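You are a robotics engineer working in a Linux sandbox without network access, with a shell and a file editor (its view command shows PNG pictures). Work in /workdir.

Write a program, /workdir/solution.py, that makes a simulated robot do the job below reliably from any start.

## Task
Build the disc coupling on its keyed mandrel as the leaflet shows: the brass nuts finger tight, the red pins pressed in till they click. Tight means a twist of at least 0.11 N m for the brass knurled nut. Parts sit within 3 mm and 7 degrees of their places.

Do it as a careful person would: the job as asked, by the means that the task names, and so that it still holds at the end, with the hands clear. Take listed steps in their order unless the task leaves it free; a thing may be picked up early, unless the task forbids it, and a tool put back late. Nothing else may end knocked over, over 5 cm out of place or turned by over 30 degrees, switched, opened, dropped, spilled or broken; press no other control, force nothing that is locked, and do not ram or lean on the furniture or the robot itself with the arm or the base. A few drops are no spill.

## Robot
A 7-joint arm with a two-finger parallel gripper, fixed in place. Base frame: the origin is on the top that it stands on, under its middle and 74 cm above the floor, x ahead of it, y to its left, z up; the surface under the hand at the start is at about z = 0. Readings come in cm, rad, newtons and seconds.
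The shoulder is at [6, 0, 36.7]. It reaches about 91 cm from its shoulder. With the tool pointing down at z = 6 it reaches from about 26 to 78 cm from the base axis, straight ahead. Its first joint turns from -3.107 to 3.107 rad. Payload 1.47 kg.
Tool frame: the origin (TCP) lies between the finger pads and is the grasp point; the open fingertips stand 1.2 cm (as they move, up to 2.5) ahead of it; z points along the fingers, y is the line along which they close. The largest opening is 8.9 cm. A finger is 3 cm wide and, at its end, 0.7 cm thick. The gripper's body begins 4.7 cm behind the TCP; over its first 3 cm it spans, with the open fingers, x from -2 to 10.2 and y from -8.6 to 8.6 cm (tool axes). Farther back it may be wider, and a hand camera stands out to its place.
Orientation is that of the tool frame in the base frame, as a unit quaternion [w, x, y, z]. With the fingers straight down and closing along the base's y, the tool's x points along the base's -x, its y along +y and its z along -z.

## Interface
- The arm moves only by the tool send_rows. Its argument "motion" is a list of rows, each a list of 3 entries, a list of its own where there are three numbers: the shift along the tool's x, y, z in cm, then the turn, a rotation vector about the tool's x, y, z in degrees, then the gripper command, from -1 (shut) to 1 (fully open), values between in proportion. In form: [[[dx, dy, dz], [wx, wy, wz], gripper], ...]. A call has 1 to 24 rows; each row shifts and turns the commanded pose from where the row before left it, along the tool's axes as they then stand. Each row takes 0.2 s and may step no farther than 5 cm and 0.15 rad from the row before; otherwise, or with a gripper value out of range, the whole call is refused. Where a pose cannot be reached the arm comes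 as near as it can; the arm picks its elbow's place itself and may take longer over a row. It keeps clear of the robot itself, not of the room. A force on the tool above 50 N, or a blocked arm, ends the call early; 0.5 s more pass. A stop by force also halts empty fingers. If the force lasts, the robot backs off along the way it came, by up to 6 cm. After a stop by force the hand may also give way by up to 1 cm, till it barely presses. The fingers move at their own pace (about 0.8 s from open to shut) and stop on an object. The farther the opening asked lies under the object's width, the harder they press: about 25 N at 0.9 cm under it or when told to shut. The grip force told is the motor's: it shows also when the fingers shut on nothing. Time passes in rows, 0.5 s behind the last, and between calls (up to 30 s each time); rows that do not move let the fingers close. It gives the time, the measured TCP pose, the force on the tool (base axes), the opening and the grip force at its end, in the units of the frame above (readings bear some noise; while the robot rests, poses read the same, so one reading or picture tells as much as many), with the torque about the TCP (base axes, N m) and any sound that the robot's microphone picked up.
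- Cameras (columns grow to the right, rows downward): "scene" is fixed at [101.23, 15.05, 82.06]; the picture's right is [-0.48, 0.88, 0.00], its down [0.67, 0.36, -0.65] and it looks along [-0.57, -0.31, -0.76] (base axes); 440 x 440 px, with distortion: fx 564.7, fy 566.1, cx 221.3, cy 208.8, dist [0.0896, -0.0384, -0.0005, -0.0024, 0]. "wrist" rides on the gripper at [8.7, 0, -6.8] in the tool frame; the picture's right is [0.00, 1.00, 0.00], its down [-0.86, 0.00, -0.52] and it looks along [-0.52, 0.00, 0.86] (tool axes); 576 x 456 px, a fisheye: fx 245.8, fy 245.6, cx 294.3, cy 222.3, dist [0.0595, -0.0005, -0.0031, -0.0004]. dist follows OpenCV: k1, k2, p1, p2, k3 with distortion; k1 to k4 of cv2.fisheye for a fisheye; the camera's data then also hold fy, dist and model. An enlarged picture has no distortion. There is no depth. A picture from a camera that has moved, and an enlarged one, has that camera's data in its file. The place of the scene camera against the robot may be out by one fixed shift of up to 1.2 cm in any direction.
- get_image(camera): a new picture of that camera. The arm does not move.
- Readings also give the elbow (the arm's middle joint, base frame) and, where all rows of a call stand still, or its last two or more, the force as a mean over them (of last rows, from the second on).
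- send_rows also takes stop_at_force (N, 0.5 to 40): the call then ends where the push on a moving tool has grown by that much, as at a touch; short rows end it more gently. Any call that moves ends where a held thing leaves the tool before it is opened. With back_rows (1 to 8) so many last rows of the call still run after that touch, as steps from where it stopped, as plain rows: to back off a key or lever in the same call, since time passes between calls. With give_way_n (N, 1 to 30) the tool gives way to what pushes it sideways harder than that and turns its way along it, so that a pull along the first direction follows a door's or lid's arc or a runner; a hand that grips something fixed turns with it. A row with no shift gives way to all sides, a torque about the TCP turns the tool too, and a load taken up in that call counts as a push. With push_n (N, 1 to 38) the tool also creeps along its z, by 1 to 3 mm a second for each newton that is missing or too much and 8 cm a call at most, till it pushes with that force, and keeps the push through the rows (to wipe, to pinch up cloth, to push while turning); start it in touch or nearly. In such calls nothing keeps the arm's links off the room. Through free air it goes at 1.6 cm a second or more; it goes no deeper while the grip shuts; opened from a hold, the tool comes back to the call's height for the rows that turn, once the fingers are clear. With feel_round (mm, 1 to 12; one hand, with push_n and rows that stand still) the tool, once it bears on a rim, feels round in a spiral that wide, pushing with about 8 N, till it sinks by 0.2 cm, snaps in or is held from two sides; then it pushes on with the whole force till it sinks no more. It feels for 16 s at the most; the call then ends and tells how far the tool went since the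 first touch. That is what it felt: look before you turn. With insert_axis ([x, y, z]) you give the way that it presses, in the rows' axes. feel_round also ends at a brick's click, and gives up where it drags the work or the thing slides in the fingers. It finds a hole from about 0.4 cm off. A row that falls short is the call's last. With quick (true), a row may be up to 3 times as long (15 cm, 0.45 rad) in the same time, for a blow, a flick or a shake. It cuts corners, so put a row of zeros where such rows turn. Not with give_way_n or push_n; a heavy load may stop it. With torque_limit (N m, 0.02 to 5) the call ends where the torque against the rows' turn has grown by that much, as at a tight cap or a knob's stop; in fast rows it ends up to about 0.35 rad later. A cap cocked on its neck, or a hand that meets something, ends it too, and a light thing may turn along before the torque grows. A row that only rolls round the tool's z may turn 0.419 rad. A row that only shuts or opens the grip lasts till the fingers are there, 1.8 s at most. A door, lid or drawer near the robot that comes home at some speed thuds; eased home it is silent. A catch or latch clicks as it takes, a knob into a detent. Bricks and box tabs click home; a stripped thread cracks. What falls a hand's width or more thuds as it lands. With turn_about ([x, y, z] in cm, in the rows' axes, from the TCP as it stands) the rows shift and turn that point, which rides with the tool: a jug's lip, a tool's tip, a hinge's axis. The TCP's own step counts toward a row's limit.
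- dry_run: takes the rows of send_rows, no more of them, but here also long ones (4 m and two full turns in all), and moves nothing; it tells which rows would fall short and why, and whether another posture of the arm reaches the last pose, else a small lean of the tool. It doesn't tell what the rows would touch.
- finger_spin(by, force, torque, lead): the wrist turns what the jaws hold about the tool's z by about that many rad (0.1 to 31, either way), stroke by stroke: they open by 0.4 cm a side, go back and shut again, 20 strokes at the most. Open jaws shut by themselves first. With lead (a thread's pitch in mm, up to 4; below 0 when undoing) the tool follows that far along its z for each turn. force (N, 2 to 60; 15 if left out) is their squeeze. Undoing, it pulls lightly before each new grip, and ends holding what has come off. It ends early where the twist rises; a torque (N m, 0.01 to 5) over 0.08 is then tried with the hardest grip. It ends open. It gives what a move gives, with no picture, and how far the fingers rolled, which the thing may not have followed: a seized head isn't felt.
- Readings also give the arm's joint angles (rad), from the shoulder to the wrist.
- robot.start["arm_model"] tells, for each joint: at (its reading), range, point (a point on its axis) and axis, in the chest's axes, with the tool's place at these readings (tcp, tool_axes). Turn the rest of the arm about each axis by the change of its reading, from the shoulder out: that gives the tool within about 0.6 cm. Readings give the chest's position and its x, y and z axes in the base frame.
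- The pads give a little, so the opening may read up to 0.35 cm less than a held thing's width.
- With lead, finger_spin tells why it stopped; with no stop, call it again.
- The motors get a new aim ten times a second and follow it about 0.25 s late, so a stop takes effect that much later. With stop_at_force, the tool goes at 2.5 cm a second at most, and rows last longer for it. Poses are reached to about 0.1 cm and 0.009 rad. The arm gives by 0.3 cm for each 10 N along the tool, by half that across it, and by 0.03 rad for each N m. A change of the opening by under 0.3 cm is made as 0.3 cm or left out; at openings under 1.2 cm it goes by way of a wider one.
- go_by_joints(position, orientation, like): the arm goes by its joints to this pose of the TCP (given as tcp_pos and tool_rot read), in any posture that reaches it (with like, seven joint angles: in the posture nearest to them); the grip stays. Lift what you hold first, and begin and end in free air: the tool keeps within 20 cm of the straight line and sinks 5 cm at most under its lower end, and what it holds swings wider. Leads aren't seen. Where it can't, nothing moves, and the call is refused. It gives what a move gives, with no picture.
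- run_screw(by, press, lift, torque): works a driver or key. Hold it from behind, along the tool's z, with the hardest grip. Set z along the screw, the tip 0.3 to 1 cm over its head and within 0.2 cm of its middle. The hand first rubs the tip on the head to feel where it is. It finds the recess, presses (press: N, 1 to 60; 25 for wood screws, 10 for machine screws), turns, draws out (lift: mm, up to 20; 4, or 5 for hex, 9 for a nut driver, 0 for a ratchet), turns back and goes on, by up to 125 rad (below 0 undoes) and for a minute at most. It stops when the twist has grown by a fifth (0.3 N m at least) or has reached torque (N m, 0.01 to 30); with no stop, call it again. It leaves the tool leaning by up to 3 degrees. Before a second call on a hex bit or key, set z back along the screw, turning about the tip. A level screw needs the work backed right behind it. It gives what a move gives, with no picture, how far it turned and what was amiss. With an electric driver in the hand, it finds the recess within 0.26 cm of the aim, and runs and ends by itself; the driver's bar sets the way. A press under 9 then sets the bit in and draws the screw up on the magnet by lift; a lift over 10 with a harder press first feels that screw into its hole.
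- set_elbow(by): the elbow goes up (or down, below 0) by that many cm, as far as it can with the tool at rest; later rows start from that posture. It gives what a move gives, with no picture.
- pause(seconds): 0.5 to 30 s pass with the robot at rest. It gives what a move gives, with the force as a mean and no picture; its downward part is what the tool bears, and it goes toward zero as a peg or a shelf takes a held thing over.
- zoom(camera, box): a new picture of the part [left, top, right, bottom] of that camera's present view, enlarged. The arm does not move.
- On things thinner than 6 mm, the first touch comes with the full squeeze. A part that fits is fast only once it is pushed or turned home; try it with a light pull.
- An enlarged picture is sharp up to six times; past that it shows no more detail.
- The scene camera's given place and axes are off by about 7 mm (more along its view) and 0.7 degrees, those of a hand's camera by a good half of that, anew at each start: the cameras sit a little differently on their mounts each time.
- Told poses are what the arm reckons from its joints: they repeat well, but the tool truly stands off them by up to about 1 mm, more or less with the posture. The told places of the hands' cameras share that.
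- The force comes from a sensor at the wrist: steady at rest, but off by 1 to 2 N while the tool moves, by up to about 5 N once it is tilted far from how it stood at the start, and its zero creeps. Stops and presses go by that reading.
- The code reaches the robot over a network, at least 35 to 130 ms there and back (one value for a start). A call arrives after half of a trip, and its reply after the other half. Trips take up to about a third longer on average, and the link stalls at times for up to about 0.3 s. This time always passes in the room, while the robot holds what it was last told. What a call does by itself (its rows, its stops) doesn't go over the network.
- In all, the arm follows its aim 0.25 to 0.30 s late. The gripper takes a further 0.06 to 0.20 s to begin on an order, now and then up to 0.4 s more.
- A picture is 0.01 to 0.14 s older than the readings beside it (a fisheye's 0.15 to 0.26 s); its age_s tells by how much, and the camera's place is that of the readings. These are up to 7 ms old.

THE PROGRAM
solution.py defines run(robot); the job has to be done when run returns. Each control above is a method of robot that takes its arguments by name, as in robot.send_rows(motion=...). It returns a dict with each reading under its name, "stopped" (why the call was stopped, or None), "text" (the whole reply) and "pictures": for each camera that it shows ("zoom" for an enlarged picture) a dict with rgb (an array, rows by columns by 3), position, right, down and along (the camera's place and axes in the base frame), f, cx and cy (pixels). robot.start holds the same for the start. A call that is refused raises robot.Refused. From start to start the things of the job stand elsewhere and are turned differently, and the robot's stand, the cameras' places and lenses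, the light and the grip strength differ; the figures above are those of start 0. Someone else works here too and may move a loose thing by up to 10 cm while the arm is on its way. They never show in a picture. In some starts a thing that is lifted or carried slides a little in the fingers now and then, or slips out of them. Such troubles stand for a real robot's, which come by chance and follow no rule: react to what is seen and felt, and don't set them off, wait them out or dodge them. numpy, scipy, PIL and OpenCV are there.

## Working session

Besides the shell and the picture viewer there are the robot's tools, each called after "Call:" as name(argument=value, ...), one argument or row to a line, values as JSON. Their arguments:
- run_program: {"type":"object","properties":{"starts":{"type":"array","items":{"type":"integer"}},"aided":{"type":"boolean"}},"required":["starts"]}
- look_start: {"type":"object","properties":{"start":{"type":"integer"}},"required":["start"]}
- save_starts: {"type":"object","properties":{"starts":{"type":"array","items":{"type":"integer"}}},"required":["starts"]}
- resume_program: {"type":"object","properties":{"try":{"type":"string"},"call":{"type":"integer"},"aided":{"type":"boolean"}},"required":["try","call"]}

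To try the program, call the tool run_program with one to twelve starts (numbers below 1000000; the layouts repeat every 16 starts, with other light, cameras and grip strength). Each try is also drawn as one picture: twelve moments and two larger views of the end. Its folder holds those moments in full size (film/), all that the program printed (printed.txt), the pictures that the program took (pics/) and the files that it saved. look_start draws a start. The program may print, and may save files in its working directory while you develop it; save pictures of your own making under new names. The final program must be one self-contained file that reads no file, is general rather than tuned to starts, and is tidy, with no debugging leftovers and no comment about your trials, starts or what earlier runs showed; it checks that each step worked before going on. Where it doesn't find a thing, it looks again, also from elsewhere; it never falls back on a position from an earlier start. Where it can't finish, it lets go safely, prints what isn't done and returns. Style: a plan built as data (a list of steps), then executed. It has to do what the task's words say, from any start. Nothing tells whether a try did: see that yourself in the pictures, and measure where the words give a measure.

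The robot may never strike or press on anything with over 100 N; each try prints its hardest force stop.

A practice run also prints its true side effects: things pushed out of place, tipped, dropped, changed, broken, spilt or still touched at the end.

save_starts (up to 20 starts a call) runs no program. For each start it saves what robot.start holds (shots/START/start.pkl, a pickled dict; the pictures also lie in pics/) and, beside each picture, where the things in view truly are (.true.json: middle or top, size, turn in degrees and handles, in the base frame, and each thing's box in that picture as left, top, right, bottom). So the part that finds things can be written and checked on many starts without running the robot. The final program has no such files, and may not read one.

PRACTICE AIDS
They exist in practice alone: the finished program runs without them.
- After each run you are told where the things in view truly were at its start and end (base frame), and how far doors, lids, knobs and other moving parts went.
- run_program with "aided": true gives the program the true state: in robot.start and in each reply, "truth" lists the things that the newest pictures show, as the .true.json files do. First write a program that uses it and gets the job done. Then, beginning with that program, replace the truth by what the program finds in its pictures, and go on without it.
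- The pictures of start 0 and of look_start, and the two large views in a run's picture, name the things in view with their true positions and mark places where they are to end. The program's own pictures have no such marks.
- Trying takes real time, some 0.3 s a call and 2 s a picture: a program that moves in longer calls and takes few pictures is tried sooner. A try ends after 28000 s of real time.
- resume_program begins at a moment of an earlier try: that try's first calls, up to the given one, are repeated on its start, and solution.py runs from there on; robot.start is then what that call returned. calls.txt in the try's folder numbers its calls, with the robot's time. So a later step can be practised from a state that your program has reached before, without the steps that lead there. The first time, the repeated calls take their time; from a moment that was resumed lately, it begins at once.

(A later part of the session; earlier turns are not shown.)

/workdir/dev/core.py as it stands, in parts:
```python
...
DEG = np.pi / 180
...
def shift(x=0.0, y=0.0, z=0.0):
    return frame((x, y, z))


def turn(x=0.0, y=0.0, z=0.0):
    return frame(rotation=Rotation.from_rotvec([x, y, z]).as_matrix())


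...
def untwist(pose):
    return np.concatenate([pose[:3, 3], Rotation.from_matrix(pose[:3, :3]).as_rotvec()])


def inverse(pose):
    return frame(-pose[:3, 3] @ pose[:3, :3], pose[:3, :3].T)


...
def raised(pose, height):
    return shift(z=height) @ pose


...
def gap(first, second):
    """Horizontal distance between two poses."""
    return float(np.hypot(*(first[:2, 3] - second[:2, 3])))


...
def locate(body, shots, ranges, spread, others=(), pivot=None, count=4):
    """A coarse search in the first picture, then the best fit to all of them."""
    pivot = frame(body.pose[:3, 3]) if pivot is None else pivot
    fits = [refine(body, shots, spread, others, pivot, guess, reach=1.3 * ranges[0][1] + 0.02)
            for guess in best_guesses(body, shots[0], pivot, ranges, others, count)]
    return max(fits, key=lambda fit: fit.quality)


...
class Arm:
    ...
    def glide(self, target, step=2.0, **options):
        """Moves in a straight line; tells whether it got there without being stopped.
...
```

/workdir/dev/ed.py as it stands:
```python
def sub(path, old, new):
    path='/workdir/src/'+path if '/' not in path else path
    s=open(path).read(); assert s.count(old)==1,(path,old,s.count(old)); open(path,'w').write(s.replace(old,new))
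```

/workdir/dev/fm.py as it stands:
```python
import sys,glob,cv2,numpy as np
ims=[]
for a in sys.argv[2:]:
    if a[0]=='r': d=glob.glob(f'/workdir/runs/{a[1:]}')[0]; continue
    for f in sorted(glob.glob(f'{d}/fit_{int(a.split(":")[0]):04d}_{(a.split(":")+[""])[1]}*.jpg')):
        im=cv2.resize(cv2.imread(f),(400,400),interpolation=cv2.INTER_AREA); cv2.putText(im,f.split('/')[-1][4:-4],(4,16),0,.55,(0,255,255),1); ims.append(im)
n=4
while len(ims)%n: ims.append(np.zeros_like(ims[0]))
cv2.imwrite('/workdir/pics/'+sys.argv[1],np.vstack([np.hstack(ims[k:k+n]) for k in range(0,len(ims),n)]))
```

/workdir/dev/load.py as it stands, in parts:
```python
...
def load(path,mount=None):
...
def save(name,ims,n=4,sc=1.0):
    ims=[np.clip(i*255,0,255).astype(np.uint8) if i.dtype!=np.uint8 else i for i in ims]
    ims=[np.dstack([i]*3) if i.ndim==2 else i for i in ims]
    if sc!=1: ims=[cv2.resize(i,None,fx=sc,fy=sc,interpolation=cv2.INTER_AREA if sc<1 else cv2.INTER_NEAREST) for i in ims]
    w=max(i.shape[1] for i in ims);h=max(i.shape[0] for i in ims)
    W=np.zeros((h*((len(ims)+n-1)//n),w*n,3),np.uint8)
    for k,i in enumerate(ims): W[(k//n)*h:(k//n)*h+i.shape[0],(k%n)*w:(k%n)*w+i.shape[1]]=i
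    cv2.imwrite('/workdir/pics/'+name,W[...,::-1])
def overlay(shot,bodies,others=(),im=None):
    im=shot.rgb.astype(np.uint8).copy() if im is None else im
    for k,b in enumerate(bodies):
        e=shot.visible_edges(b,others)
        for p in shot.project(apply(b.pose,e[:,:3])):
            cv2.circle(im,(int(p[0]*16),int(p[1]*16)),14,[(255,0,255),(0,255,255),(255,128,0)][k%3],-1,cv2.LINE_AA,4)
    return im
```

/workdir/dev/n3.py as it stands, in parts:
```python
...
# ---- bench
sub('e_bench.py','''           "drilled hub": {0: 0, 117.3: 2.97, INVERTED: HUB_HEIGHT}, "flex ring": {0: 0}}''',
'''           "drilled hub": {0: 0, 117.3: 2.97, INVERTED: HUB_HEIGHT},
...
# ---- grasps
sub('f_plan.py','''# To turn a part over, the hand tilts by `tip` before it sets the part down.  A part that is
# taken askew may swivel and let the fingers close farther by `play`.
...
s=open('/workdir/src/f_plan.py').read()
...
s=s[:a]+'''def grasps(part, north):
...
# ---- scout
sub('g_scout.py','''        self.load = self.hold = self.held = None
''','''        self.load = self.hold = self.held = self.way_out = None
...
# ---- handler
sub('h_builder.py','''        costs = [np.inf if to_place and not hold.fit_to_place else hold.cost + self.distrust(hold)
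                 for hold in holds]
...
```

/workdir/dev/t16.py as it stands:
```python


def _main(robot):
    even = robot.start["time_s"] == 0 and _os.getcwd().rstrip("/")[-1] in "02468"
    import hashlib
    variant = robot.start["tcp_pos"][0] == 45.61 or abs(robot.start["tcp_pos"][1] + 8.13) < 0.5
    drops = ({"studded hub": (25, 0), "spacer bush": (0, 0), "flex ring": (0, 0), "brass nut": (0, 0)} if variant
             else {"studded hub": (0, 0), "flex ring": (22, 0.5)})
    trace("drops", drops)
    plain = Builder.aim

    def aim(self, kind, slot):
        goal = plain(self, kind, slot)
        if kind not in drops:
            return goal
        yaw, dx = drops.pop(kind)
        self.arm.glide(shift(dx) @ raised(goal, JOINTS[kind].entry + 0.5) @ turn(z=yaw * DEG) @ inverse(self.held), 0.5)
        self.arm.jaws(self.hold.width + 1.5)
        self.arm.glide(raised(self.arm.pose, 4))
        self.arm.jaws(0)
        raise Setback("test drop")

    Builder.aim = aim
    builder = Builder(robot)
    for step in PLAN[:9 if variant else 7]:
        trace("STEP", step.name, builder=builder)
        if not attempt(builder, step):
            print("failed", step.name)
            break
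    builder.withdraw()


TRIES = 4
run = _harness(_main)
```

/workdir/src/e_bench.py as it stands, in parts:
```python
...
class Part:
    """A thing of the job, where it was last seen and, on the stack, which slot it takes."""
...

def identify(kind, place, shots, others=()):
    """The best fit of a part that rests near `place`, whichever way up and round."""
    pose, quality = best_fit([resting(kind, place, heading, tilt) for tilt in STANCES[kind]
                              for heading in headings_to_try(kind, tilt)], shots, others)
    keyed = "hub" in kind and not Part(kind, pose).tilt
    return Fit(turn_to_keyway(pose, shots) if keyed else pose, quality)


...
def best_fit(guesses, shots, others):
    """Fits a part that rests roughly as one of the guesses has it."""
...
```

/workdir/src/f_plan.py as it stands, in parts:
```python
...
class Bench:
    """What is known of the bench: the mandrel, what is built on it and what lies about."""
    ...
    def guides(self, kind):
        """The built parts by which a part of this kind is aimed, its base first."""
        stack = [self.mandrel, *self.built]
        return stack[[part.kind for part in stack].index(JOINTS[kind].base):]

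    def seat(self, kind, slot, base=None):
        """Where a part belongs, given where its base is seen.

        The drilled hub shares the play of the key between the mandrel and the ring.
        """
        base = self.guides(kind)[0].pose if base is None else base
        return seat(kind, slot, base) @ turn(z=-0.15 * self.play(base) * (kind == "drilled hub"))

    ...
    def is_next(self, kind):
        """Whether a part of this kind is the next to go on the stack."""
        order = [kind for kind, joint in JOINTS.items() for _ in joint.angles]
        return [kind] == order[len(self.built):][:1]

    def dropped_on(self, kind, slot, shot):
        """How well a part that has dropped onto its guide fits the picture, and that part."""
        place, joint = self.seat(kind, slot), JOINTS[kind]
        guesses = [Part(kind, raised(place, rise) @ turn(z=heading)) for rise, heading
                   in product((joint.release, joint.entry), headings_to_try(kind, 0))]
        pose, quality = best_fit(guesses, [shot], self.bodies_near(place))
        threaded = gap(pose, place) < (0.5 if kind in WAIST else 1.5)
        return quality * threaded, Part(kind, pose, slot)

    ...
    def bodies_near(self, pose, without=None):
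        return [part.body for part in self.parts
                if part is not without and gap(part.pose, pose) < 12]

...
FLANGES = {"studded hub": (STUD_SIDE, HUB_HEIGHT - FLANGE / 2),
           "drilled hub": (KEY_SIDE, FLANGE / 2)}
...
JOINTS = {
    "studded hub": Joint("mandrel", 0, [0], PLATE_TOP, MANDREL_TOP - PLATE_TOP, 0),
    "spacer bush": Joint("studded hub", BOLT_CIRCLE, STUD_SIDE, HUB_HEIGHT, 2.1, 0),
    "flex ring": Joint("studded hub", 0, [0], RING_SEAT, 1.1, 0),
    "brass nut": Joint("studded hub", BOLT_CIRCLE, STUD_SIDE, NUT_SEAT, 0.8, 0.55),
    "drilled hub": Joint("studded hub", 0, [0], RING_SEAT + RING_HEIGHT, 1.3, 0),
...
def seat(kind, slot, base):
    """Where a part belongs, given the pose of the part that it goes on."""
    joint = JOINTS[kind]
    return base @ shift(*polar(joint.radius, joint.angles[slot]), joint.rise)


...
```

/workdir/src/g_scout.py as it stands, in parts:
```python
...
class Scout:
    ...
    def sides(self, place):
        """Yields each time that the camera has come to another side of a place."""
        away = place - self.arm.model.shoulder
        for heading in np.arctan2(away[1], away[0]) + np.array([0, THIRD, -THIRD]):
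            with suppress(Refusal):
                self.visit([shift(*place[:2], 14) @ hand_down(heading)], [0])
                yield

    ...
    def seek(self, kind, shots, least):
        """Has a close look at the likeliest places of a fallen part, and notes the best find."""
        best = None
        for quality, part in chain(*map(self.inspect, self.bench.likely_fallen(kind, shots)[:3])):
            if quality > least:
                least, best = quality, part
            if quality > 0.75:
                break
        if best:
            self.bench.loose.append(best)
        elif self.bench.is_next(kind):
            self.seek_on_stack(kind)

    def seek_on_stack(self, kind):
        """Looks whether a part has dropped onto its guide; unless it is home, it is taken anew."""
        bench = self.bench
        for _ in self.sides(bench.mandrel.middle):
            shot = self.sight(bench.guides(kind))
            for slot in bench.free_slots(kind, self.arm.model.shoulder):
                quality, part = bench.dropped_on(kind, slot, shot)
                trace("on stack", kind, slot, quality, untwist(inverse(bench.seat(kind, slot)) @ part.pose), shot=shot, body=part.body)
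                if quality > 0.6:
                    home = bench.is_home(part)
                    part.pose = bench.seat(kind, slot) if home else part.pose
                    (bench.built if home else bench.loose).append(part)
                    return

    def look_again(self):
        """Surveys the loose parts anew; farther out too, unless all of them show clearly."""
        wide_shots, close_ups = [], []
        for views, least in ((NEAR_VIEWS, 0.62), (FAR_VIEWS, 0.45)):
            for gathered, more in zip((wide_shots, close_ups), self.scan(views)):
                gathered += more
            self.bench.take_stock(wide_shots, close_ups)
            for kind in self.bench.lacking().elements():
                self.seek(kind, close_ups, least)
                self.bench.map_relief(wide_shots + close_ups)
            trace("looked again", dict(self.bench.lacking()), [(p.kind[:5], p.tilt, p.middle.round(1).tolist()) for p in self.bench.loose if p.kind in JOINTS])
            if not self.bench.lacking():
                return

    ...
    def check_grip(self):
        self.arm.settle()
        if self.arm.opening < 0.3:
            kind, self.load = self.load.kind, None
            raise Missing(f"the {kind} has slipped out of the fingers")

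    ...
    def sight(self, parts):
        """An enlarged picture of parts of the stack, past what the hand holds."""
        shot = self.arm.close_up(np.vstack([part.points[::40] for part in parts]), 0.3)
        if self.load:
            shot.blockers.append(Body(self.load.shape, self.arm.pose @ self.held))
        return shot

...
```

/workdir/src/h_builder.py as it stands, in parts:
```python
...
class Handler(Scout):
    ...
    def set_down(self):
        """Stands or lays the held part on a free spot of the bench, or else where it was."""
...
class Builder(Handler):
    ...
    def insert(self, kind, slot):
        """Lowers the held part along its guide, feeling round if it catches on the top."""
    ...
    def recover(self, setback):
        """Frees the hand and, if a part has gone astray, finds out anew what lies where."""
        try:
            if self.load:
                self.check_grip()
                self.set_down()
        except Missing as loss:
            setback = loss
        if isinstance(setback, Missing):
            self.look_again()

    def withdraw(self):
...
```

```bash
cd /workdir; sed -n 1,75p runs/039_start12/trace.txt | cut -c1-200; echo; grep -vE " (held|stack|poised|at grasp|lifted|shut) " runs/039_start0/trace.txt | cut -c1-190
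```

```text
0 drops {'studded hub': (0, 0), 'flex ring': (22, 0.5)}
0 STEP survey the bench
41 STEP make room round the mandrel
41 STEP fit the studded hub
41 fetch studded hub 0 0.88
46 pinpoint studded hub 0.87 [-0.03 -0.06 0.00] 0 0
49 at grasp [0.05 0.01 -0.03 -0.005 -0.003 -0.002] [0.00 0.20 -0.20]
50 shut 7.00 7.04 [0.15 0.17 0.02]
51 lifted [0.10 0.30 -3.40] 7.00
58 held studded hub 0.79 [-0.02 -0.04 -0.05 0.001 -0.004 0.012] 0.80 [-0.00 -0.03 -0.07 0.002 -0.002 0.013] 7.00
59 stack mandrel 1.00 [0.01 0.04 -0.03 -0.002 -0.001 0.000]
62 held studded hub 0.77 [0.01 0.02 -0.01 0.001 0.001 -0.000] 0.76 [0.01 0.01 -0.02 0.001 0.008 -0.002] 7.00
63 stack mandrel 0.96 [-0.00 0.03 -0.01 -0.002 0.000 0.000]
67 SETBACK test drop
95 fallen studded hub [(0.92, 0, [42.6, 14.8, 1.0]), (0.37, 180, [42.6, 14.8, 5.9])]
99 inspected studded hub 1 0.98 0 [42.59 14.74 1.00]
99 looked again {} [('red p', 90, [28.2, -6.1, 0.7]), ('red p', 90, [39.4, 24.0, 0.7]), ('red p', 90, [17.8, 24.1, 0.7]), ('drill', 0, [30.0, 16.6, 0.0]), ('flex ', 0, [57.5, -1.6, 0.0]), ('brass', 0,
99 fetch studded hub 0 1.71
105 pinpoint studded hub 0.78 [-0.06 0.01 0.01] 0 0
108 at grasp [-0.03 0.01 0.08 -0.002 -0.001 -0.001] [0.40 0.10 -0.40]
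109 shut 7.00 7.04 [0.47 -0.10 -0.09]
110 lifted [0.60 0.30 -3.60] 7.00
117 held studded hub 0.84 [-0.01 0.01 -0.02 -0.001 0.002 0.001] 0.84 [-0.01 0.01 -0.02 -0.001 0.002 0.001] 7.00
118 stack mandrel 0.99 [-0.03 0.01 -0.04 0.001 -0.001 -0.000]
121 held studded hub 0.83 [0.01 -0.01 -0.03 -0.001 -0.000 0.001] 0.81 [0.01 -0.01 -0.03 -0.000 0.000 0.000] 7.00
122 stack mandrel 0.98 [-0.03 0.01 -0.04 0.001 -0.001 -0.000]
124 poised [0.02 -0.05 6.70] [0.30 0.20 -3.20]
125 entered [-0.03 0.02 6.14] [0.00 -0.10 -2.70] stopped in row 9: the force on the tool changed by as much as was asked; the commanded pose now lies on the row's line, as far along as the tool got
127 held studded hub 0.83 [-0.01 0.00 -0.01 0.001 0.000 0.000] 0.83 [-0.01 0.00 -0.01 0.001 0.001 0.000] 7.00
130 held studded hub 0.83 [-0.01 -0.00 0.01 0.001 0.000 -0.001] 0.82 [0.00 0.00 0.01 0.000 -0.001 -0.000] 7.00
132 poised [-0.02 -0.03 6.63] [0.10 0.00 -3.50]
133 entered [0.01 0.01 6.14] [-0.30 -0.20 -2.70] stopped in row 9: the force on the tool changed by as much as was asked; the commanded pose now lies on the row's line, as far along as the tool got
135 held studded hub 0.82 [0.01 -0.00 0.01 -0.002 0.001 -0.000] 0.81 [0.01 -0.00 0.01 -0.002 0.001 -0.000] 7.00
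138 held studded hub 0.85 [-0.00 0.00 0.02 -0.000 -0.000 -0.001] 0.84 [-0.00 0.00 0.02 -0.000 -0.000 -0.001] 7.00
140 poised [-0.05 0.02 6.68] [0.30 0.00 -3.60]
141 entered [-0.05 -0.07 6.11] [0.00 -0.20 -3.50] stopped in row 9: the force on the tool changed by as much as was asked; the commanded pose now lies on the row's line, as far along as the tool got
143 held studded hub 0.84 [-0.01 0.00 -0.03 0.001 0.000 0.003] 0.85 [-0.00 0.00 -0.03 0.001 0.000 0.003] 7.00
146 held studded hub 0.83 [-0.00 -0.01 0.01 -0.000 -0.000 -0.002] 0.84 [-0.00 -0.01 0.01 -0.000 -0.001 -0.002] 7.00
148 poised [0.01 -0.01 6.63] [0.00 0.20 -3.80]
149 entered [-0.00 -0.08 6.15] [-0.10 -0.10 -2.70] stopped in row 8: the force on the tool changed by as much as was asked; the commanded pose now lies on the row's line, as far along as the tool got
151 held studded hub 0.85 [-0.00 0.03 0.01 0.002 -0.000 0.000] 0.83 [-0.00 0.03 0.02 0.001 -0.001 0.000] 7.00
154 held studded hub 0.85 [0.02 -0.02 -0.01 -0.002 0.000 0.000] 0.84 [0.02 -0.02 -0.01 -0.001 -0.001 0.000] 7.00
156 poised [-0.02 0.01 6.63] [0.00 0.00 -3.50]
157 entered [0.06 0.00 6.13] [0.50 -0.20 -2.80] stopped in row 9: the force on the tool changed by as much as was asked; the commanded pose now lies on the row's line, as far along as the tool got
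159 held studded hub 0.82 [-0.05 0.00 -0.03 -0.000 0.000 -0.000] 0.83 [-0.03 0.01 -0.04 -0.001 0.002 0.001] 7.00
162 held studded hub 0.83 [0.04 -0.01 0.05 -0.000 -0.000 0.001] 0.84 [0.03 -0.01 0.05 -0.001 -0.001 0.001] 7.00
164 poised [-0.02 -0.01 6.64] [0.20 0.00 -3.70]
165 entered [0.06 0.04 6.12] [0.30 0.40 -2.90] stopped in row 9: the force on the tool changed by as much as was asked; the commanded pose now lies on the row's line, as far along as the tool got
167 held studded hub 0.83 [-0.00 0.02 -0.03 0.001 0.001 -0.001] 0.84 [0.00 0.02 -0.03 0.001 0.001 -0.001] 7.00
170 held studded hub 0.84 [-0.01 -0.02 0.01 0.001 -0.000 -0.000] 0.83 [-0.01 -0.01 0.02 0.001 -0.005 0.001] 7.00
172 poised [-0.03 0.03 6.64] [0.10 -0.20 -3.80]
173 entered [-0.01 0.07 6.12] [0.30 0.20 -2.60] stopped in row 8: the force on the tool changed by as much as was asked; the commanded pose now lies on the row's line, as far along as the tool got
175 held studded hub 0.83 [0.05 0.02 -0.02 0.000 0.001 -0.000] 0.85 [0.04 0.02 -0.02 0.000 0.000 -0.000] 7.00
178 held studded hub 0.84 [-0.01 -0.02 0.00 -0.001 -0.000 0.000] 0.81 [-0.00 -0.02 0.01 -0.000 -0.005 0.002] 7.00
180 poised [0.02 0.03 6.66] [0.20 0.00 -3.50]
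181 entered [-0.07 0.00 6.17] [-2.00 0.90 -1.90] stopped in row 8: the force on the tool changed by as much as was asked; the commanded pose now lies on the row's line, as far along as the tool got
183 held studded hub 0.85 [-0.02 0.00 0.02 -0.000 0.001 0.001] 0.83 [-0.02 0.00 0.02 0.000 0.001 0.000] 7.00
186 held studded hub 0.84 [-0.01 0.01 0.00 0.000 -0.000 -0.000] 0.81 [-0.01 0.01 0.00 0.001 0.000 -0.000] 7.00
188 poised [0.01 0.02 6.65] [0.20 0.00 -3.70]
189 entered [0.07 0.05 6.43] [0.00 0.00 -2.50] stopped in row 6: the force on the tool changed by as much as was asked; the commanded pose now lies on the row's line, as far along as the tool got
191 held studded hub 0.83 [0.03 -0.02 -0.01 -0.001 0.000 0.000] 0.84 [0.03 -0.02 -0.01 -0.001 -0.000 0.000] 7.00
194 held studded hub 0.84 [-0.02 0.02 -0.01 0.002 -0.000 -0.000] 0.81 [-0.01 0.03 -0.01 0.001 0.000 0.000] 7.00
196 poised [-0.04 0.03 6.54] [0.20 -0.10 -3.80]
197 entered [0.14 -0.09 6.20] [1.70 -1.00 -2.80] stopped in row 8: the force on the tool changed by as much as was asked; the commanded pose now lies on the row's line, as far along as the tool got
199 held studded hub 0.84 [0.01 -0.00 -0.02 -0.001 0.001 -0.001] 0.82 [0.01 -0.00 -0.02 -0.001 0.000 -0.000] 7.00
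202 held studded hub 0.86 [-0.00 0.01 0.01 -0.000 -0.002 0.002] 0.85 [-0.00 0.01 0.01 -0.001 -0.002 0.002] 7.00
204 poised [-0.04 -0.03 6.60] [0.20 0.30 -3.70]
205 entered [0.16 0.09 6.22] [2.80 0.90 -2.10] stopped in row 9: the force on the tool changed by as much as was asked; the commanded pose now lies on the row's line, as far along as the tool got
207 held studded hub 0.83 [0.01 -0.02 0.01 -0.001 -0.000 -0.002] 0.83 [0.01 -0.02 0.02 -0.001 -0.000 -0.002] 7.00
210 held studded hub 0.85 [-0.03 0.02 0.02 0.001 -0.001 0.000] 0.83 [-0.01 0.03 0.01 0.001 -0.003 0.002] 7.00
212 poised [-0.01 0.01 6.61] [0.20 0.10 -3.50]
213 entered [-0.00 0.19 6.17] [0.50 2.40 -2.00] stopped in row 8: the force on the tool changed by as much as was asked; the commanded pose now lies on the row's line, as far along as the tool got
215 held studded hub 0.82 [-0.01 -0.01 -0.04 0.001 0.001 -0.001] 0.84 [-0.00 -0.00 -0.04 0.000 0.001 -0.001] 7.00
218 held studded hub 0.83 [0.02 -0.02 0.01 -0.001 0.002 0.001] 0.83 [0.02 -0.02 0.01 -0.001 0.002 0.001] 7.00
220 poised [0.02 0.02 6.64] [0.50 0.20 -3.60]

0 drops {'studded hub': (25, 0), 'spacer bush': (0, 0), 'flex ring': (0, 0), 'brass nut': (0, 0)}
0 STEP survey the bench
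44 STEP make room round the mandrel
44 STEP fit the studded hub
44 fetch studded hub 0 0.98
48 pinpoint studded hub 0.81 [-0.08 0.01 0.01] 0 0
69 SETBACK test drop
97 looked again {} [('red p', 90, [25.7, -22.3, 0.7]), ('red p', 90, [39.3, -28.0, 0.7]), ('red p', 90, [31.9, -27.3, 0.7]), ('studd', 0, [36.1, -14.1, -0.0]), ('flex ', 0, [57.2, -25.6, 0.0
97 fetch studded hub 0 1.12
102 pinpoint studded hub 0.84 [-0.02 -0.03 0.01] 0 0
123 entered [0.01 -0.02 5.03] [0.20 0.00 -3.20] None
124 lowered [0.01 0.00 0.06] [-0.50 0.50 1.10] None
130 sighting studded hub 0.88 [0.03 0.01 0.05 -0.002 0.005 -0.002] height 0.05
130 STEP fit spacer bush 1
130 fetch spacer bush 0 2.11
136 pinpoint spacer bush 0.72 [-0.03 -0.03 -0.00] 0 0
157 SETBACK test drop
184 fallen spacer bush []
187 looked again {} [('red p', 90, [25.7, -22.3, 0.7]), ('red p', 90, [39.3, -28.0, 0.7]), ('red p', 90, [31.9, -27.3, 0.7]), ('flex ', 0, [57.2, -25.6, -0.0]), ('drill', 0, [47.2, -5.2, -0.
187 fetch spacer bush 0 4.18
191 pinpoint spacer bush 0.81 [0.00 0.07 -0.00] 0 0
210 entered [0.02 -0.02 0.81] [0.00 -0.10 -0.10] None
211 lowered [0.06 -0.03 -0.04] [-0.20 0.50 1.60] None
215 sighting spacer bush 0.73 [-0.00 0.00 -0.01 0.002 0.003 -0.000] height -0.01
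215 STEP fit spacer bush 2
215 fetch spacer bush 1 2.27
220 pinpoint spacer bush 0.68 [-0.01 -0.05 0.00] 0 0
225 SETBACK the fingers did not close on the spacer bush
252 looked again {} [('red p', 90, [25.7, -22.2, 0.7]), ('red p', 90, [39.3, -28.0, 0.7]), ('red p', 90, [31.9, -27.3, 0.7]), ('flex ', 0, [57.2, -25.6, 0.0]), ('drill', 0, [47.2, -5.2, -0.0
252 fetch spacer bush 1 2.79
256 pinpoint spacer bush 0.86 [-0.10 -0.05 0.00] 0 0
276 entered [0.04 -0.01 0.83] [0.00 0.10 0.10] None
277 lowered [0.02 0.00 -0.05] [-0.30 -0.10 1.70] None
281 sighting spacer bush 0.93 [0.01 0.00 -0.02 -0.007 0.003 0.000] height -0.02
281 STEP fit spacer bush 3
281 fetch spacer bush 2 5.15
286 pinpoint spacer bush 0.82 [-0.02 -0.06 -0.00] 0 0
306 entered [-0.01 0.01 0.80] [-1.70 1.10 0.40] None
307 lowered [-0.00 -0.01 -0.05] [-2.10 1.10 3.30] None
311 sighting spacer bush 0.89 [0.00 -0.00 -0.03 -0.005 0.001 0.000] height -0.03
311 STEP fit the flex ring
311 fetch flex ring 0 0.24
316 pinpoint flex ring 0.85 [-0.06 -0.01 0.01] 0 0
337 SETBACK test drop
364 fallen flex ring []
367 looked again {} [('red p', 90, [25.7, -22.2, 0.7]), ('red p', 90, [31.9, -27.3, 0.7]), ('red p', 90, [39.3, -28.0, 0.7]), ('drill', 0, [47.2, -5.2, -0.0]), ('brass', 0, [56.2, -3.0, 0.8]
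367 STEP start brass nut 1
367 fetch brass nut 0 0.14
371 pinpoint brass nut 0.71 [-0.09 -0.06 0.00] 0 0
392 SETBACK test drop
419 fallen brass nut []
422 looked again {} [('red p', 90, [25.5, -22.3, 0.7]), ('red p', 90, [39.4, -28.0, 0.7]), ('red p', 90, [32.0, -27.3, 0.7]), ('drill', 0, [47.2, -5.2, -0.0]), ('brass', 0, [76.5, -12.6, 0.8
422 fetch brass nut 0 0.22
426 pinpoint brass nut 0.99 [-0.05 -0.07 -0.00] 0 0
445 entered [0.04 -0.08 0.67] [-1.80 -0.60 5.90] None
446 spin [47.56 -19.26 8.81] [0.03 0.42 0.20] 699.60 fingers rolled: 6.283 | strokes: 4
450 sighting brass nut 0.99 [-0.00 0.01 -0.00 -0.005 0.000 -0.000] height 0.55
450 STEP tighten brass nut 1
457 spin [47.44 -19.12 8.62] [-0.05 -0.01 0.13] 760.10 fingers rolled: 13.23 | strokes: 6
459 spin [47.35 -19.08 8.09] [-0.13 -0.08 0.04] 810.50 fingers rolled: 13.23 | strokes: 6
461 STOPPED finger_spin it turns too hard, or the strokes slip, at about 0.15 N m [47.19, -19.1, 8.18] 2.48
461 spin [47.19 -19.10 8.18] [0.08 0.13 -0.18] 847.60 fingers rolled: 5.585 | strokes: 4 | stopped: it turns too hard, or the strokes slip, at about 0.15 N m
465 sighting brass nut 0.75 [0.00 0.01 -0.55 -0.010 0.004 0.000] height -0.00
```

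```bash
cd /workdir; grep "on stack" runs/039_start0/trace.txt | cut -c1-150; python - <<'E'
import sys; sys.path.insert(0,'dev')
from ed import sub
sub('g_scout.py','''        elif self.bench.is_next(kind):
            self.seek_on_stack(kind)

    def seek_on_stack(self, kind):
        """Looks whether a part has dropped onto its guide; unless it is home, it is taken anew."""
''','''
    def finds_on_stack(self, kind):
        """Whether a part has dropped onto its guide; unless it is home, it is to be taken anew."""
''')
sub('g_scout.py','''                    (bench.built if home else bench.loose).append(part)
                    return
''','''                    (bench.built if home else bench.loose).append(part)
                    return True
        return False
''')
sub('g_scout.py','''                self.seek(kind, close_ups, least)
''','''                if not (self.bench.is_next(kind) and self.finds_on_stack(kind)):
                    self.seek(kind, close_ups, least)
''')
sub('h_builder.py','''        """Frees the hand and, if a part has gone astray, finds out anew what lies where."""
        try:
            if self.load:
                self.check_grip()
                self.set_down()
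        except Missing as loss:
            setback = loss
        if isinstance(setback, Missing):
            self.look_again()
''','''        """Frees the hand; looks round anew if a part is lost or a hub's keyway is in doubt."""
        in_doubt = isinstance(setback, Missing) or self.load and self.load.kind in FLANGES
        try:
            if self.load:
                self.check_grip()
                self.set_down()
        except Missing:
            in_doubt = True
        if in_doubt:
            self.look_again()
''')
sub('/workdir/dev/t16.py','''{"studded hub": (25, 0), "spacer bush": (0, 0), "flex ring": (0, 0), "brass nut": (0, 0)}''','''{"studded hub": (25, 0), "flex ring": (-10, 0.9)}''')
sub('/workdir/dev/t16.py','''JOINTS[kind].entry + 0.5)''','''JOINTS[kind].entry + (-0.2 if variant and "hub" in kind else 0.5))''')
sub('/workdir/dev/t16.py','''        self.arm.glide(shift(dx) @ raised''','''        self.arm.glide(shift(dx) @ raised(goal, JOINTS[kind].entry + 1) @ turn(z=yaw * DEG) @ inverse(self.held), 0.5)
        self.arm.glide(shift(dx) @ raised''')
sub('/workdir/dev/t16.py','''PLAN[:9 if variant else 7]''','''PLAN[:7]''')
E
sh dev/mk.sh dev/t16.py
```

```text
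187 on stack spacer bush 0 0.89 [-0.05 0.05 -0.00 -0.000 -0.000 0.000]
367 on stack flex ring 0 0.83 [-0.06 0.00 0.02 -0.001 -0.000 0.006]
422 on stack brass nut 0 0.98 [-0.01 -0.08 0.80 0.000 0.000 0.000]
```

View /workdir/runs/039_start0/film.png

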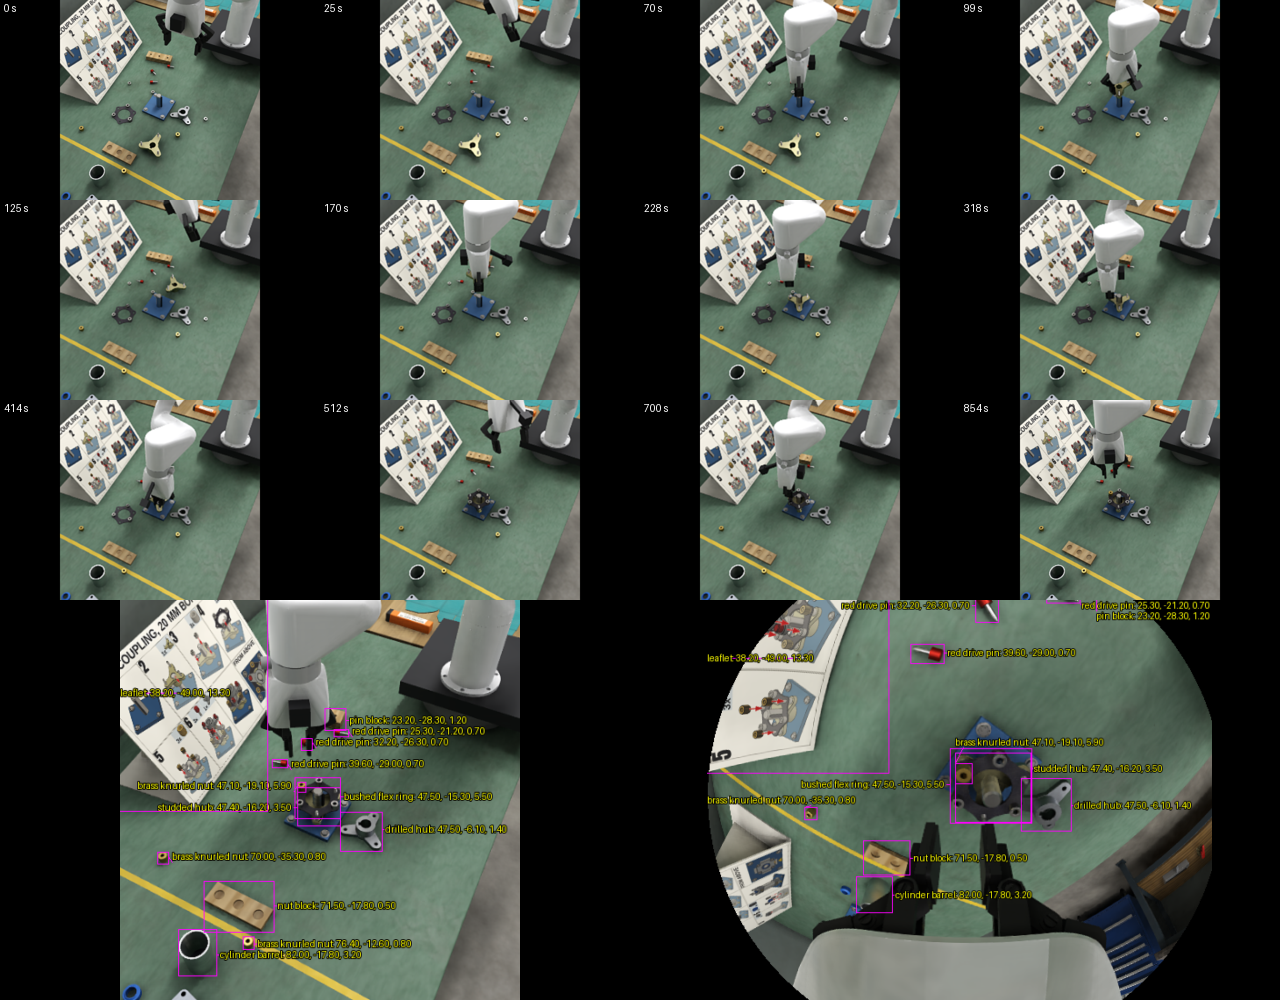

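Call:
run_program(
  starts=[0,12],
  aided=true,
)

```text
start 0: the program ran to its end; ended at 305 s after 188 calls; force stops 0; side effects: none; picture: runs/040_start0/film.png
truly, at the start (base frame, cm): studded hub middle [63.6, -8.5, 2.5], turned 88.0 degrees; bushed flex ring middle [57.0, -25.6, 0.7], turned -80.0 degrees; drilled hub middle [47.5, -6.1, 1.4], turned 27.0 degrees; spacer bush middle [42.7, -32.2, 0.5], turned 118.0 degrees; spacer bush middle [44.6, 3.2, 0.5], turned -95.0 degrees; spacer bush middle [42.3, -21.0, 0.5], turned 80.0 degrees; brass knurled nut middle [76.4, -12.6, 0.8], turned -104.0 degrees; red drive pin middle [32.2, -26.3, 0.7], turned 155.0 degrees; brass knurled nut middle [70.0, -35.3, 0.8], turned 101.0 degrees; red drive pin middle [25.3, -21.2, 0.7], turned 12.0 degrees; brass knurled nut middle [56.0, -3.0, 0.8], turned -37.0 degrees; red drive pin middle [37.1, -23.4, 0.7], turned 121.0 degrees; nut block middle [71.5, -17.8, 0.5], turned -180.0 degrees; pin block middle [23.2, -28.3, 1.2], turned -170.0 degrees
truly, at the end (base frame, cm): studded hub middle [47.9, -16.8, 8.8], turned -155.0 degrees; bushed flex ring middle [57.0, -25.6, 0.7], turned -80.0 degrees; drilled hub middle [47.5, -6.1, 1.4], turned 27.0 degrees; spacer bush middle [42.7, -32.2, 0.5], turned 118.0 degrees; spacer bush middle [44.6, 3.2, 0.5], turned -95.0 degrees; spacer bush middle [42.3, -21.0, 0.5], turned 80.0 degrees; brass knurled nut middle [76.4, -12.6, 0.8], turned -104.0 degrees; red drive pin middle [32.2, -26.3, 0.7], turned 155.0 degrees; brass knurled nut middle [70.0, -35.3, 0.8], turned 101.0 degrees; red drive pin middle [25.3, -21.2, 0.7], turned 12.0 degrees; brass knurled nut middle [56.0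, -3.0, 0.8], turned -37.0 degrees; red drive pin middle [37.1, -23.4, 0.7], turned 121.0 degrees; pin block middle [23.2, -28.3, 1.2], turned -170.0 degrees; nut block middle [71.5, -17.8, 0.5], turned -180.0 degrees; leaflet middle [38.2, -49.0, 13.3], turned -174.0 degrees; cylinder barrel middle [82.0, -17.8, 3.2], turned -180.0 degrees
fit the studded hub: test drop
fit the studded hub: the studded hub is not where it was
fit the studded hub: the studded hub is not where it was
fit the studded hub: the studded hub is not where it was
failed fit the studded hub
cpu 114.0 calls 189 MB 297

start 12: the program ran to its end; ended at 397 s after 271 calls; force stops 0; side effects: none; picture: runs/040_start12/film.png
truly, at the start (base frame, cm): studded hub middle [54.3, 13.6, 2.5], turned -115.0 degrees; bushed flex ring middle [57.4, -1.7, 0.7], turned -43.0 degrees; drilled hub middle [30.1, 17.5, 1.4], turned 172.0 degrees; spacer bush middle [24.8, -1.0, 0.5], turned -110.0 degrees; spacer bush middle [31.2, -1.1, 0.5], turned 50.0 degrees; spacer bush middle [26.1, 8.8, 0.5], turned -42.0 degrees; brass knurled nut middle [46.1, 5.6, 0.8], turned 77.0 degrees; red drive pin middle [18.4, 23.2, 0.7], turned -148.0 degrees; brass knurled nut middle [56.6, 30.2, 0.8], turned -104.0 degrees; red drive pin middle [27.2, -6.6, 0.7], turned -159.0 degrees; brass knurled nut middle [36.4, 4.9, 0.8], turned -160.0 degrees; red drive pin middle [39.8, 24.8, 0.7], turned 58.0 degrees; pin block middle [18.5, 12.2, 1.2], turned 180.0 degrees; nut block middle [66.5, 12.2, 0.5], turned -180.0 degrees
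truly, at the end (base frame, cm): studded hub middle [42.5, 13.8, 3.5], turned -179.0 degrees; bushed flex ring middle [42.5, 14.7, 5.5], turned -59.0 degrees; drilled hub middle [30.1, 17.5, 1.4], turned 172.0 degrees; spacer bush middle [39.3, 16.5, 4.3], turned -125.0 degrees; spacer bush middle [42.6, 11.0, 4.3], turned 112.0 degrees; spacer bush middle [45.8, 16.7, 4.3], turned -55.0 degrees; brass knurled nut middle [46.1, 5.6, 0.8], turned 77.0 degrees; red drive pin middle [18.4, 23.2, 0.7], turned -148.0 degrees; brass knurled nut middle [56.6, 30.2, 0.8], turned -104.0 degrees; red drive pin middle [27.2, -6.6, 0.7], turned -159.0 degrees; brass knurled nut middle [36.4, 4.9, 0.8], turned -160.0 degrees; red drive pin middle [39.8, 24.8, 0.7], turned 58.0 degrees; pin block middle [18.5, 12.2, 1.2], turned 180.0 degrees; nut block middle [66.5, 12.2, 0.5], turned -180.0 degrees; leaflet middle [50.2, -21.7, 13.3], turned -175.0 degrees; cylinder barrel middle [77.0, 12.2, 3.2], turned -180.0 degrees
fit the studded hub: test drop
fit the flex ring: test drop
cpu 115.1 calls 272 MB 299
```

```bash
cd /workdir; sed -n '14,$p' runs/040_start0/trace.txt | cut -c1-170; echo; grep -E "on stack|SETBACK|pinpoint flex|shut|lifted|sighting flex" runs/040_start12/trace.txt | tail -12| cut -c1-170; ls runs/040_start0/*.jpg | tr '\n' ' '; python dev/fm.py a.png r040_start0 $(ls runs/040_start0/fit_*.jpg | sed 's/.*fit_0*\([0-9]*\)_.*/\1/' | sort -un | tail -n +6 | head -8)
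```

```text
70 SETBACK test drop
102 on stack studded hub 0 0.44 [-1.27 -0.37 6.40 -0.000 0.000 0.628]
106 on stack studded hub 0 0.63 [-0.40 0.54 6.31 -0.008 -0.126 0.332]
106 looked again {} [('red p', 90, [37.8, -24.3, 0.7]), ('red p', 90, [25.7, -22.2, 0.7]), ('red p', 90, [31.9, -27.3, 0.7]), ('flex ', 0, [57.2, -25.6, 0.0]), ('drill', 
106 fetch studded hub 0 0.89
112 pinpoint studded hub 0.27 [0.44 -0.46 -0.00] 0 0
112 SETBACK the studded hub is not where it was
140 on stack studded hub 0 0.38 [-1.27 -0.40 5.90 -0.060 0.103 0.643]
144 on stack studded hub 0 0.63 [-0.47 0.63 6.35 0.009 -0.103 0.312]
144 looked again {} [('red p', 90, [37.8, -24.3, 0.7]), ('red p', 90, [25.7, -22.2, 0.7]), ('red p', 90, [31.9, -27.3, 0.7]), ('flex ', 0, [57.2, -25.6, 0.0]), ('drill', 
144 fetch studded hub 0 0.94
149 pinpoint studded hub 0.17 [0.63 -0.15 -0.00] 0 0
149 SETBACK the studded hub is not where it was
177 on stack studded hub 0 0.48 [-1.25 -0.39 6.40 -0.000 0.000 0.628]
181 on stack studded hub 0 0.61 [-0.50 0.62 6.34 0.007 -0.098 0.312]
181 looked again {} [('red p', 90, [25.6, -22.3, 0.7]), ('red p', 90, [37.8, -24.3, 0.7]), ('red p', 90, [31.8, -27.2, 0.7]), ('drill', 0, [47.1, -5.3, -0.0]), ('flex ', 
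181 fetch studded hub 0 1.20
187 pinpoint studded hub 0.29 [0.21 -0.48 0.00] 0 0
187 SETBACK the studded hub is not where it was

136 lifted [0.30 0.10 -0.70] 1.40
164 shut 1.40 1.40 [0.06 -0.01 -0.48]
165 lifted [0.10 -0.20 -0.70] 1.40
189 pinpoint flex ring 0.88 [-0.00 -0.04 0.01] 0 0
193 shut 1.40 1.40 [-0.03 0.15 -0.32]
194 lifted [0.00 0.10 -0.90] 1.40
210 SETBACK test drop
241 on stack flex ring 0 0.79 [-0.17 -0.62 0.90 -0.177 0.146 0.406]
245 pinpoint flex ring 0.78 [-0.03 0.03 0.00] 0 0
249 shut 1.40 1.40 [0.67 0.11 -0.25]
250 lifted [0.70 0.10 -1.20] 1.40
270 sighting flex ring 0.85 [0.01 -0.00 0.01 -0.002 -0.004 -0.000] height 0.01
runs/040_start0/fit_0048_pinpoint.jpg runs/040_start0/fit_0060_held.jpg runs/040_start0/fit_0061_stack.jpg runs/040_start0/fit_0064_held.jpg runs/040_start0/fit_0065_stack.jpg runs/040_start0/fit_0102_on stack.jpg runs/040_start0/fit_0106_on stack.jpg runs/040_start0/fit_0112_pinpoint.jpg runs/040_start0/fit_0140_on stack.jpg runs/040_start0/fit_0144_on stack.jpg runs/040_start0/fit_0149_pinpoint.jpg runs/040_start0/fit_0177_on stack.jpg runs/040_start0/fit_0181_on stack.jpg runs/040_start0/fit_0187_pinpoint.jpg 
```

View /workdir/pics/a.png

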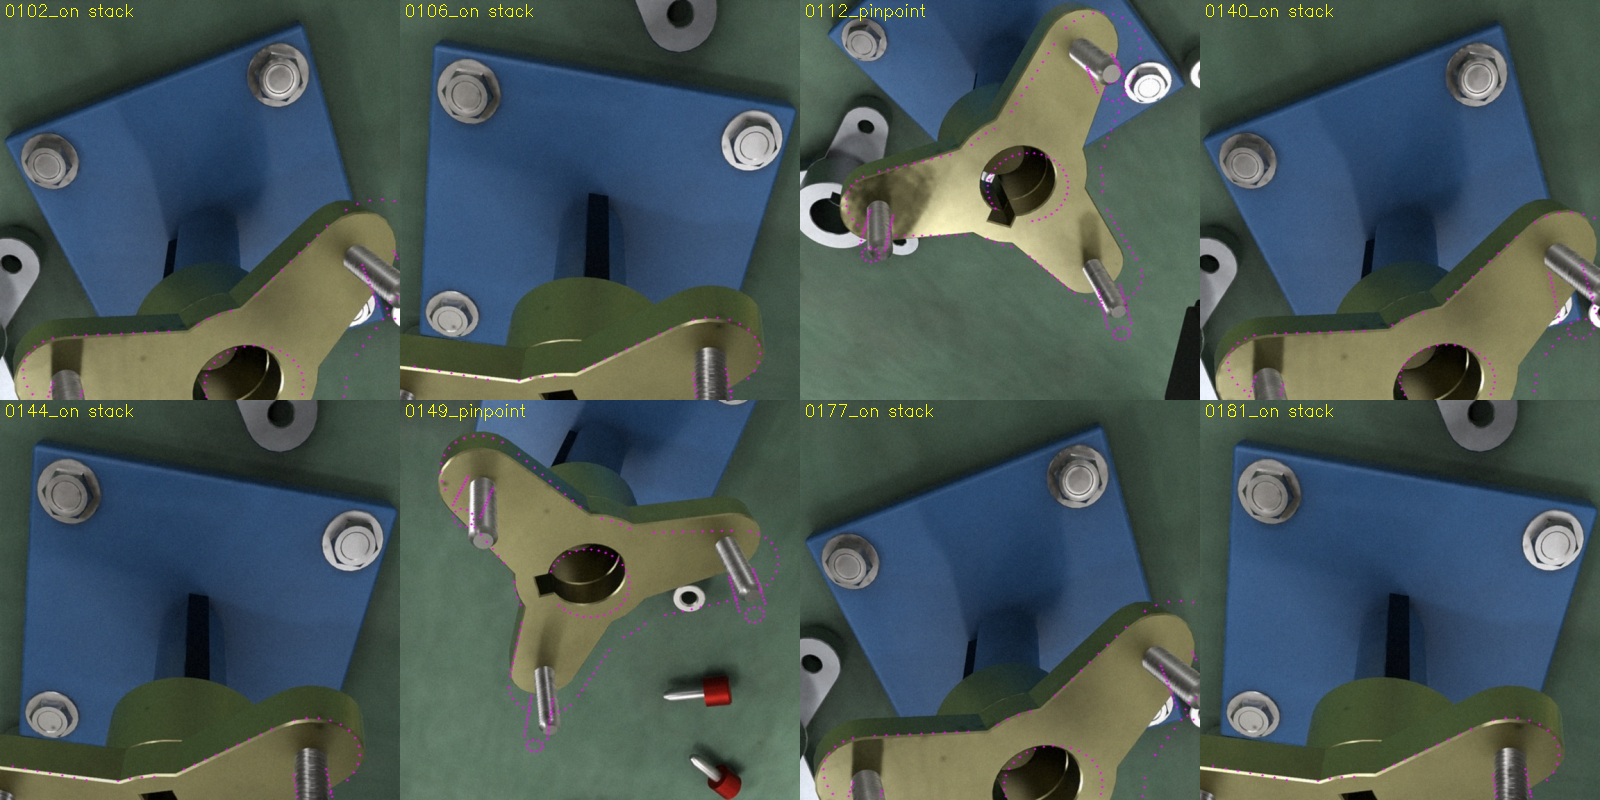

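```bash
cd /workdir/dev; cat > p3.py <<'E'
from load import *
core.trace=lambda *a,**k:None
path='/workdir/runs/040_start0'
log,shots,_,mount=load(path); by={s.index:s for s in shots}
st=pickle.load(open(path+'/state_0044.pkl','rb')); mount.error=st['mount']; B=Bench(st['plate'])
ims=[]
for k in (112,149,187):
    q,p=B.dropped_on('studded hub',0,by[k]); print(k,round(q,2),untwist(inverse(B.seat(p.kind,0))@p.pose).round(2), gap(p.pose,B.seat(p.kind,0)))
    ims.append(overlay(by[k],[p.body]))
save('a.png',ims,3,0.8)
print([t for t in log[187][2]['truth'] if 'studded' in t['name']] if isinstance(log[187][2]['truth'],list) else log[187][2]['truth']['things'][0])
E
python p3.py
```

```text
112 0.28 [-0.51 -0.1   6.12 -0.02 -0.19  0.55] 0.521779170601136
149 0.24 [-0.6  -0.6   6.4   0.   -0.    0.65] 0.8462736232180732
187 0.77 [-0.02  0.01  5.78 -0.09 -0.29  0.46] 0.020416165304093733
[{'name': 'studded hub', 'centre': [47.9, -16.8, 8.8], 'size': [8.6, 7.7, 4.9], 'yaw': -155.0, 'tilt': 18, 'foot_top_z': [4.8, 12.8]}]
```

View /workdir/pics/a.png

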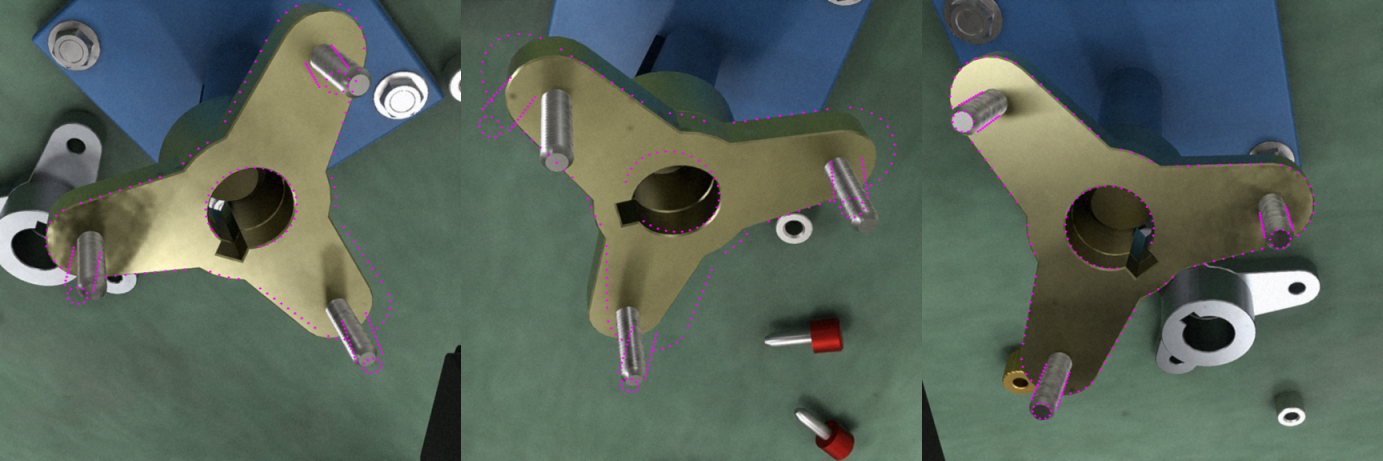

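```bash
cd /workdir; python - <<'E'
import sys; sys.path.insert(0,'dev')
from ed import sub
sub('e_bench.py','''def identify(kind, place, shots, others=()):
''','''def locate_cocked(hub, shots, others):
    """Fits a hub that may hang askew with its foot on the mandrel."""
    ranges = {0: (0, 0.25), 2: (0.8, 0.4), 5: (15 * DEG, 5 * DEG),
              3: (20 * DEG, 4 * DEG), 4: (20 * DEG, 4 * DEG)}
    return locate(hub.body, shots, ranges, [0.1, 0.1, 0.8, 0.2, 0.2, 0.3], others, count=2)


def identify(kind, place, shots, others=()):
''')
sub('f_plan.py','''        pose, quality = best_fit(guesses, [shot], self.bodies_near(place))
''','''        others = self.bodies_near(place)
        fits = [locate_cocked(guess, [shot], others) for guess in guesses if kind in FLANGES]
        pose, quality = max(fits or [best_fit(guesses, [shot], others)],
                            key=lambda fit: fit.quality)
''')
sub('g_scout.py','''        bench = self.bench
        for _ in self.sides(bench.mandrel.middle):
            shot = self.sight(bench.guides(kind))
''','''        bench = self.bench
        highest = Part(kind, raised(bench.seat(kind, 0), JOINTS[kind].entry))
        for _ in self.sides(bench.mandrel.middle):
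            shot = self.sight([*bench.guides(kind), highest])
''')
sub('/workdir/dev/t16.py','''{"studded hub": (0, 0), "flex ring": (22, 0.5)}''','''{"studded hub": (-15, 0)}''')
sub('/workdir/dev/t16.py','''(-0.2 if variant and "hub" in kind else 0.5)''','''-0.2''')
sub('/workdir/dev/t16.py','''PLAN[:7]''','''PLAN[:3]''')
sub('/workdir/dev/t16.py','''TRIES = 4''','''TRIES = 3''')
E
cd dev; time python p3.py; timeout 300 python p2.py 030_start109 030_start111 030_start101 030_start106 | grep -E "hub"; cd ..; sh dev/mk.sh dev/t16.py
```

```text
112 0.88 [-0.01 -0.06  5.78 -0.1  -0.29  0.46] 0.06442026053531417
149 0.83 [ 0.03 -0.01  5.79 -0.09 -0.29  0.46] 0.032609822437900116
187 0.84 [-0.01 -0.    5.77 -0.1  -0.29  0.46] 0.007039393682576721
[{'name': 'studded hub', 'centre': [47.9, -16.8, 8.8], 'size': [8.6, 7.7, 4.9], 'yaw': -155.0, 'tilt': 18, 'foot_top_z': [4.8, 12.8]}]
030_start109 fit the studded hub    POS [0.82] dz 0.06 yaw -0 home True 3s | neg [0.22] dz 6.44 yaw -8 home False 2s |
030_start109 fit the drilled hub    POS [0.86] dz 0.05 yaw -1 home True 3s | neg [0.27] dz -1.11 yaw 2 home True 2s |
030_start111 fit the studded hub    POS [0.81] dz 0.08 yaw 0 home True 2s | neg [0.37] dz 5.97 yaw 41 home False 2s |
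030_start111 fit the drilled hub    POS [0.84] dz 0.02 yaw 0 home True 2s | neg [0.29] dz 1.22 yaw -5 home False 2s |
030_start101 fit the studded hub    POS [0.87] dz 0.06 yaw -0 home True 3s | neg [0.26] dz 6.50 yaw 41 home False 2s |
030_start101 fit the drilled hub    POS [0.81] dz 0.03 yaw -0 home True 2s | neg [0.32] dz -1.16 yaw -64 home False 3s |
030_start106 fit the studded hub    POS [0.8] dz 0.07 yaw 0 home True 3s | neg [0.2] dz 6.54 yaw 43 home False 2s |
030_start106 fit the drilled hub    POS [0.87] dz 0.01 yaw 0 home True 3s | neg [0.21] dz -1.00 yaw -45 home False 3s |
real	0m7.544s
user	0m7.467s
sys	0m0.264s
```

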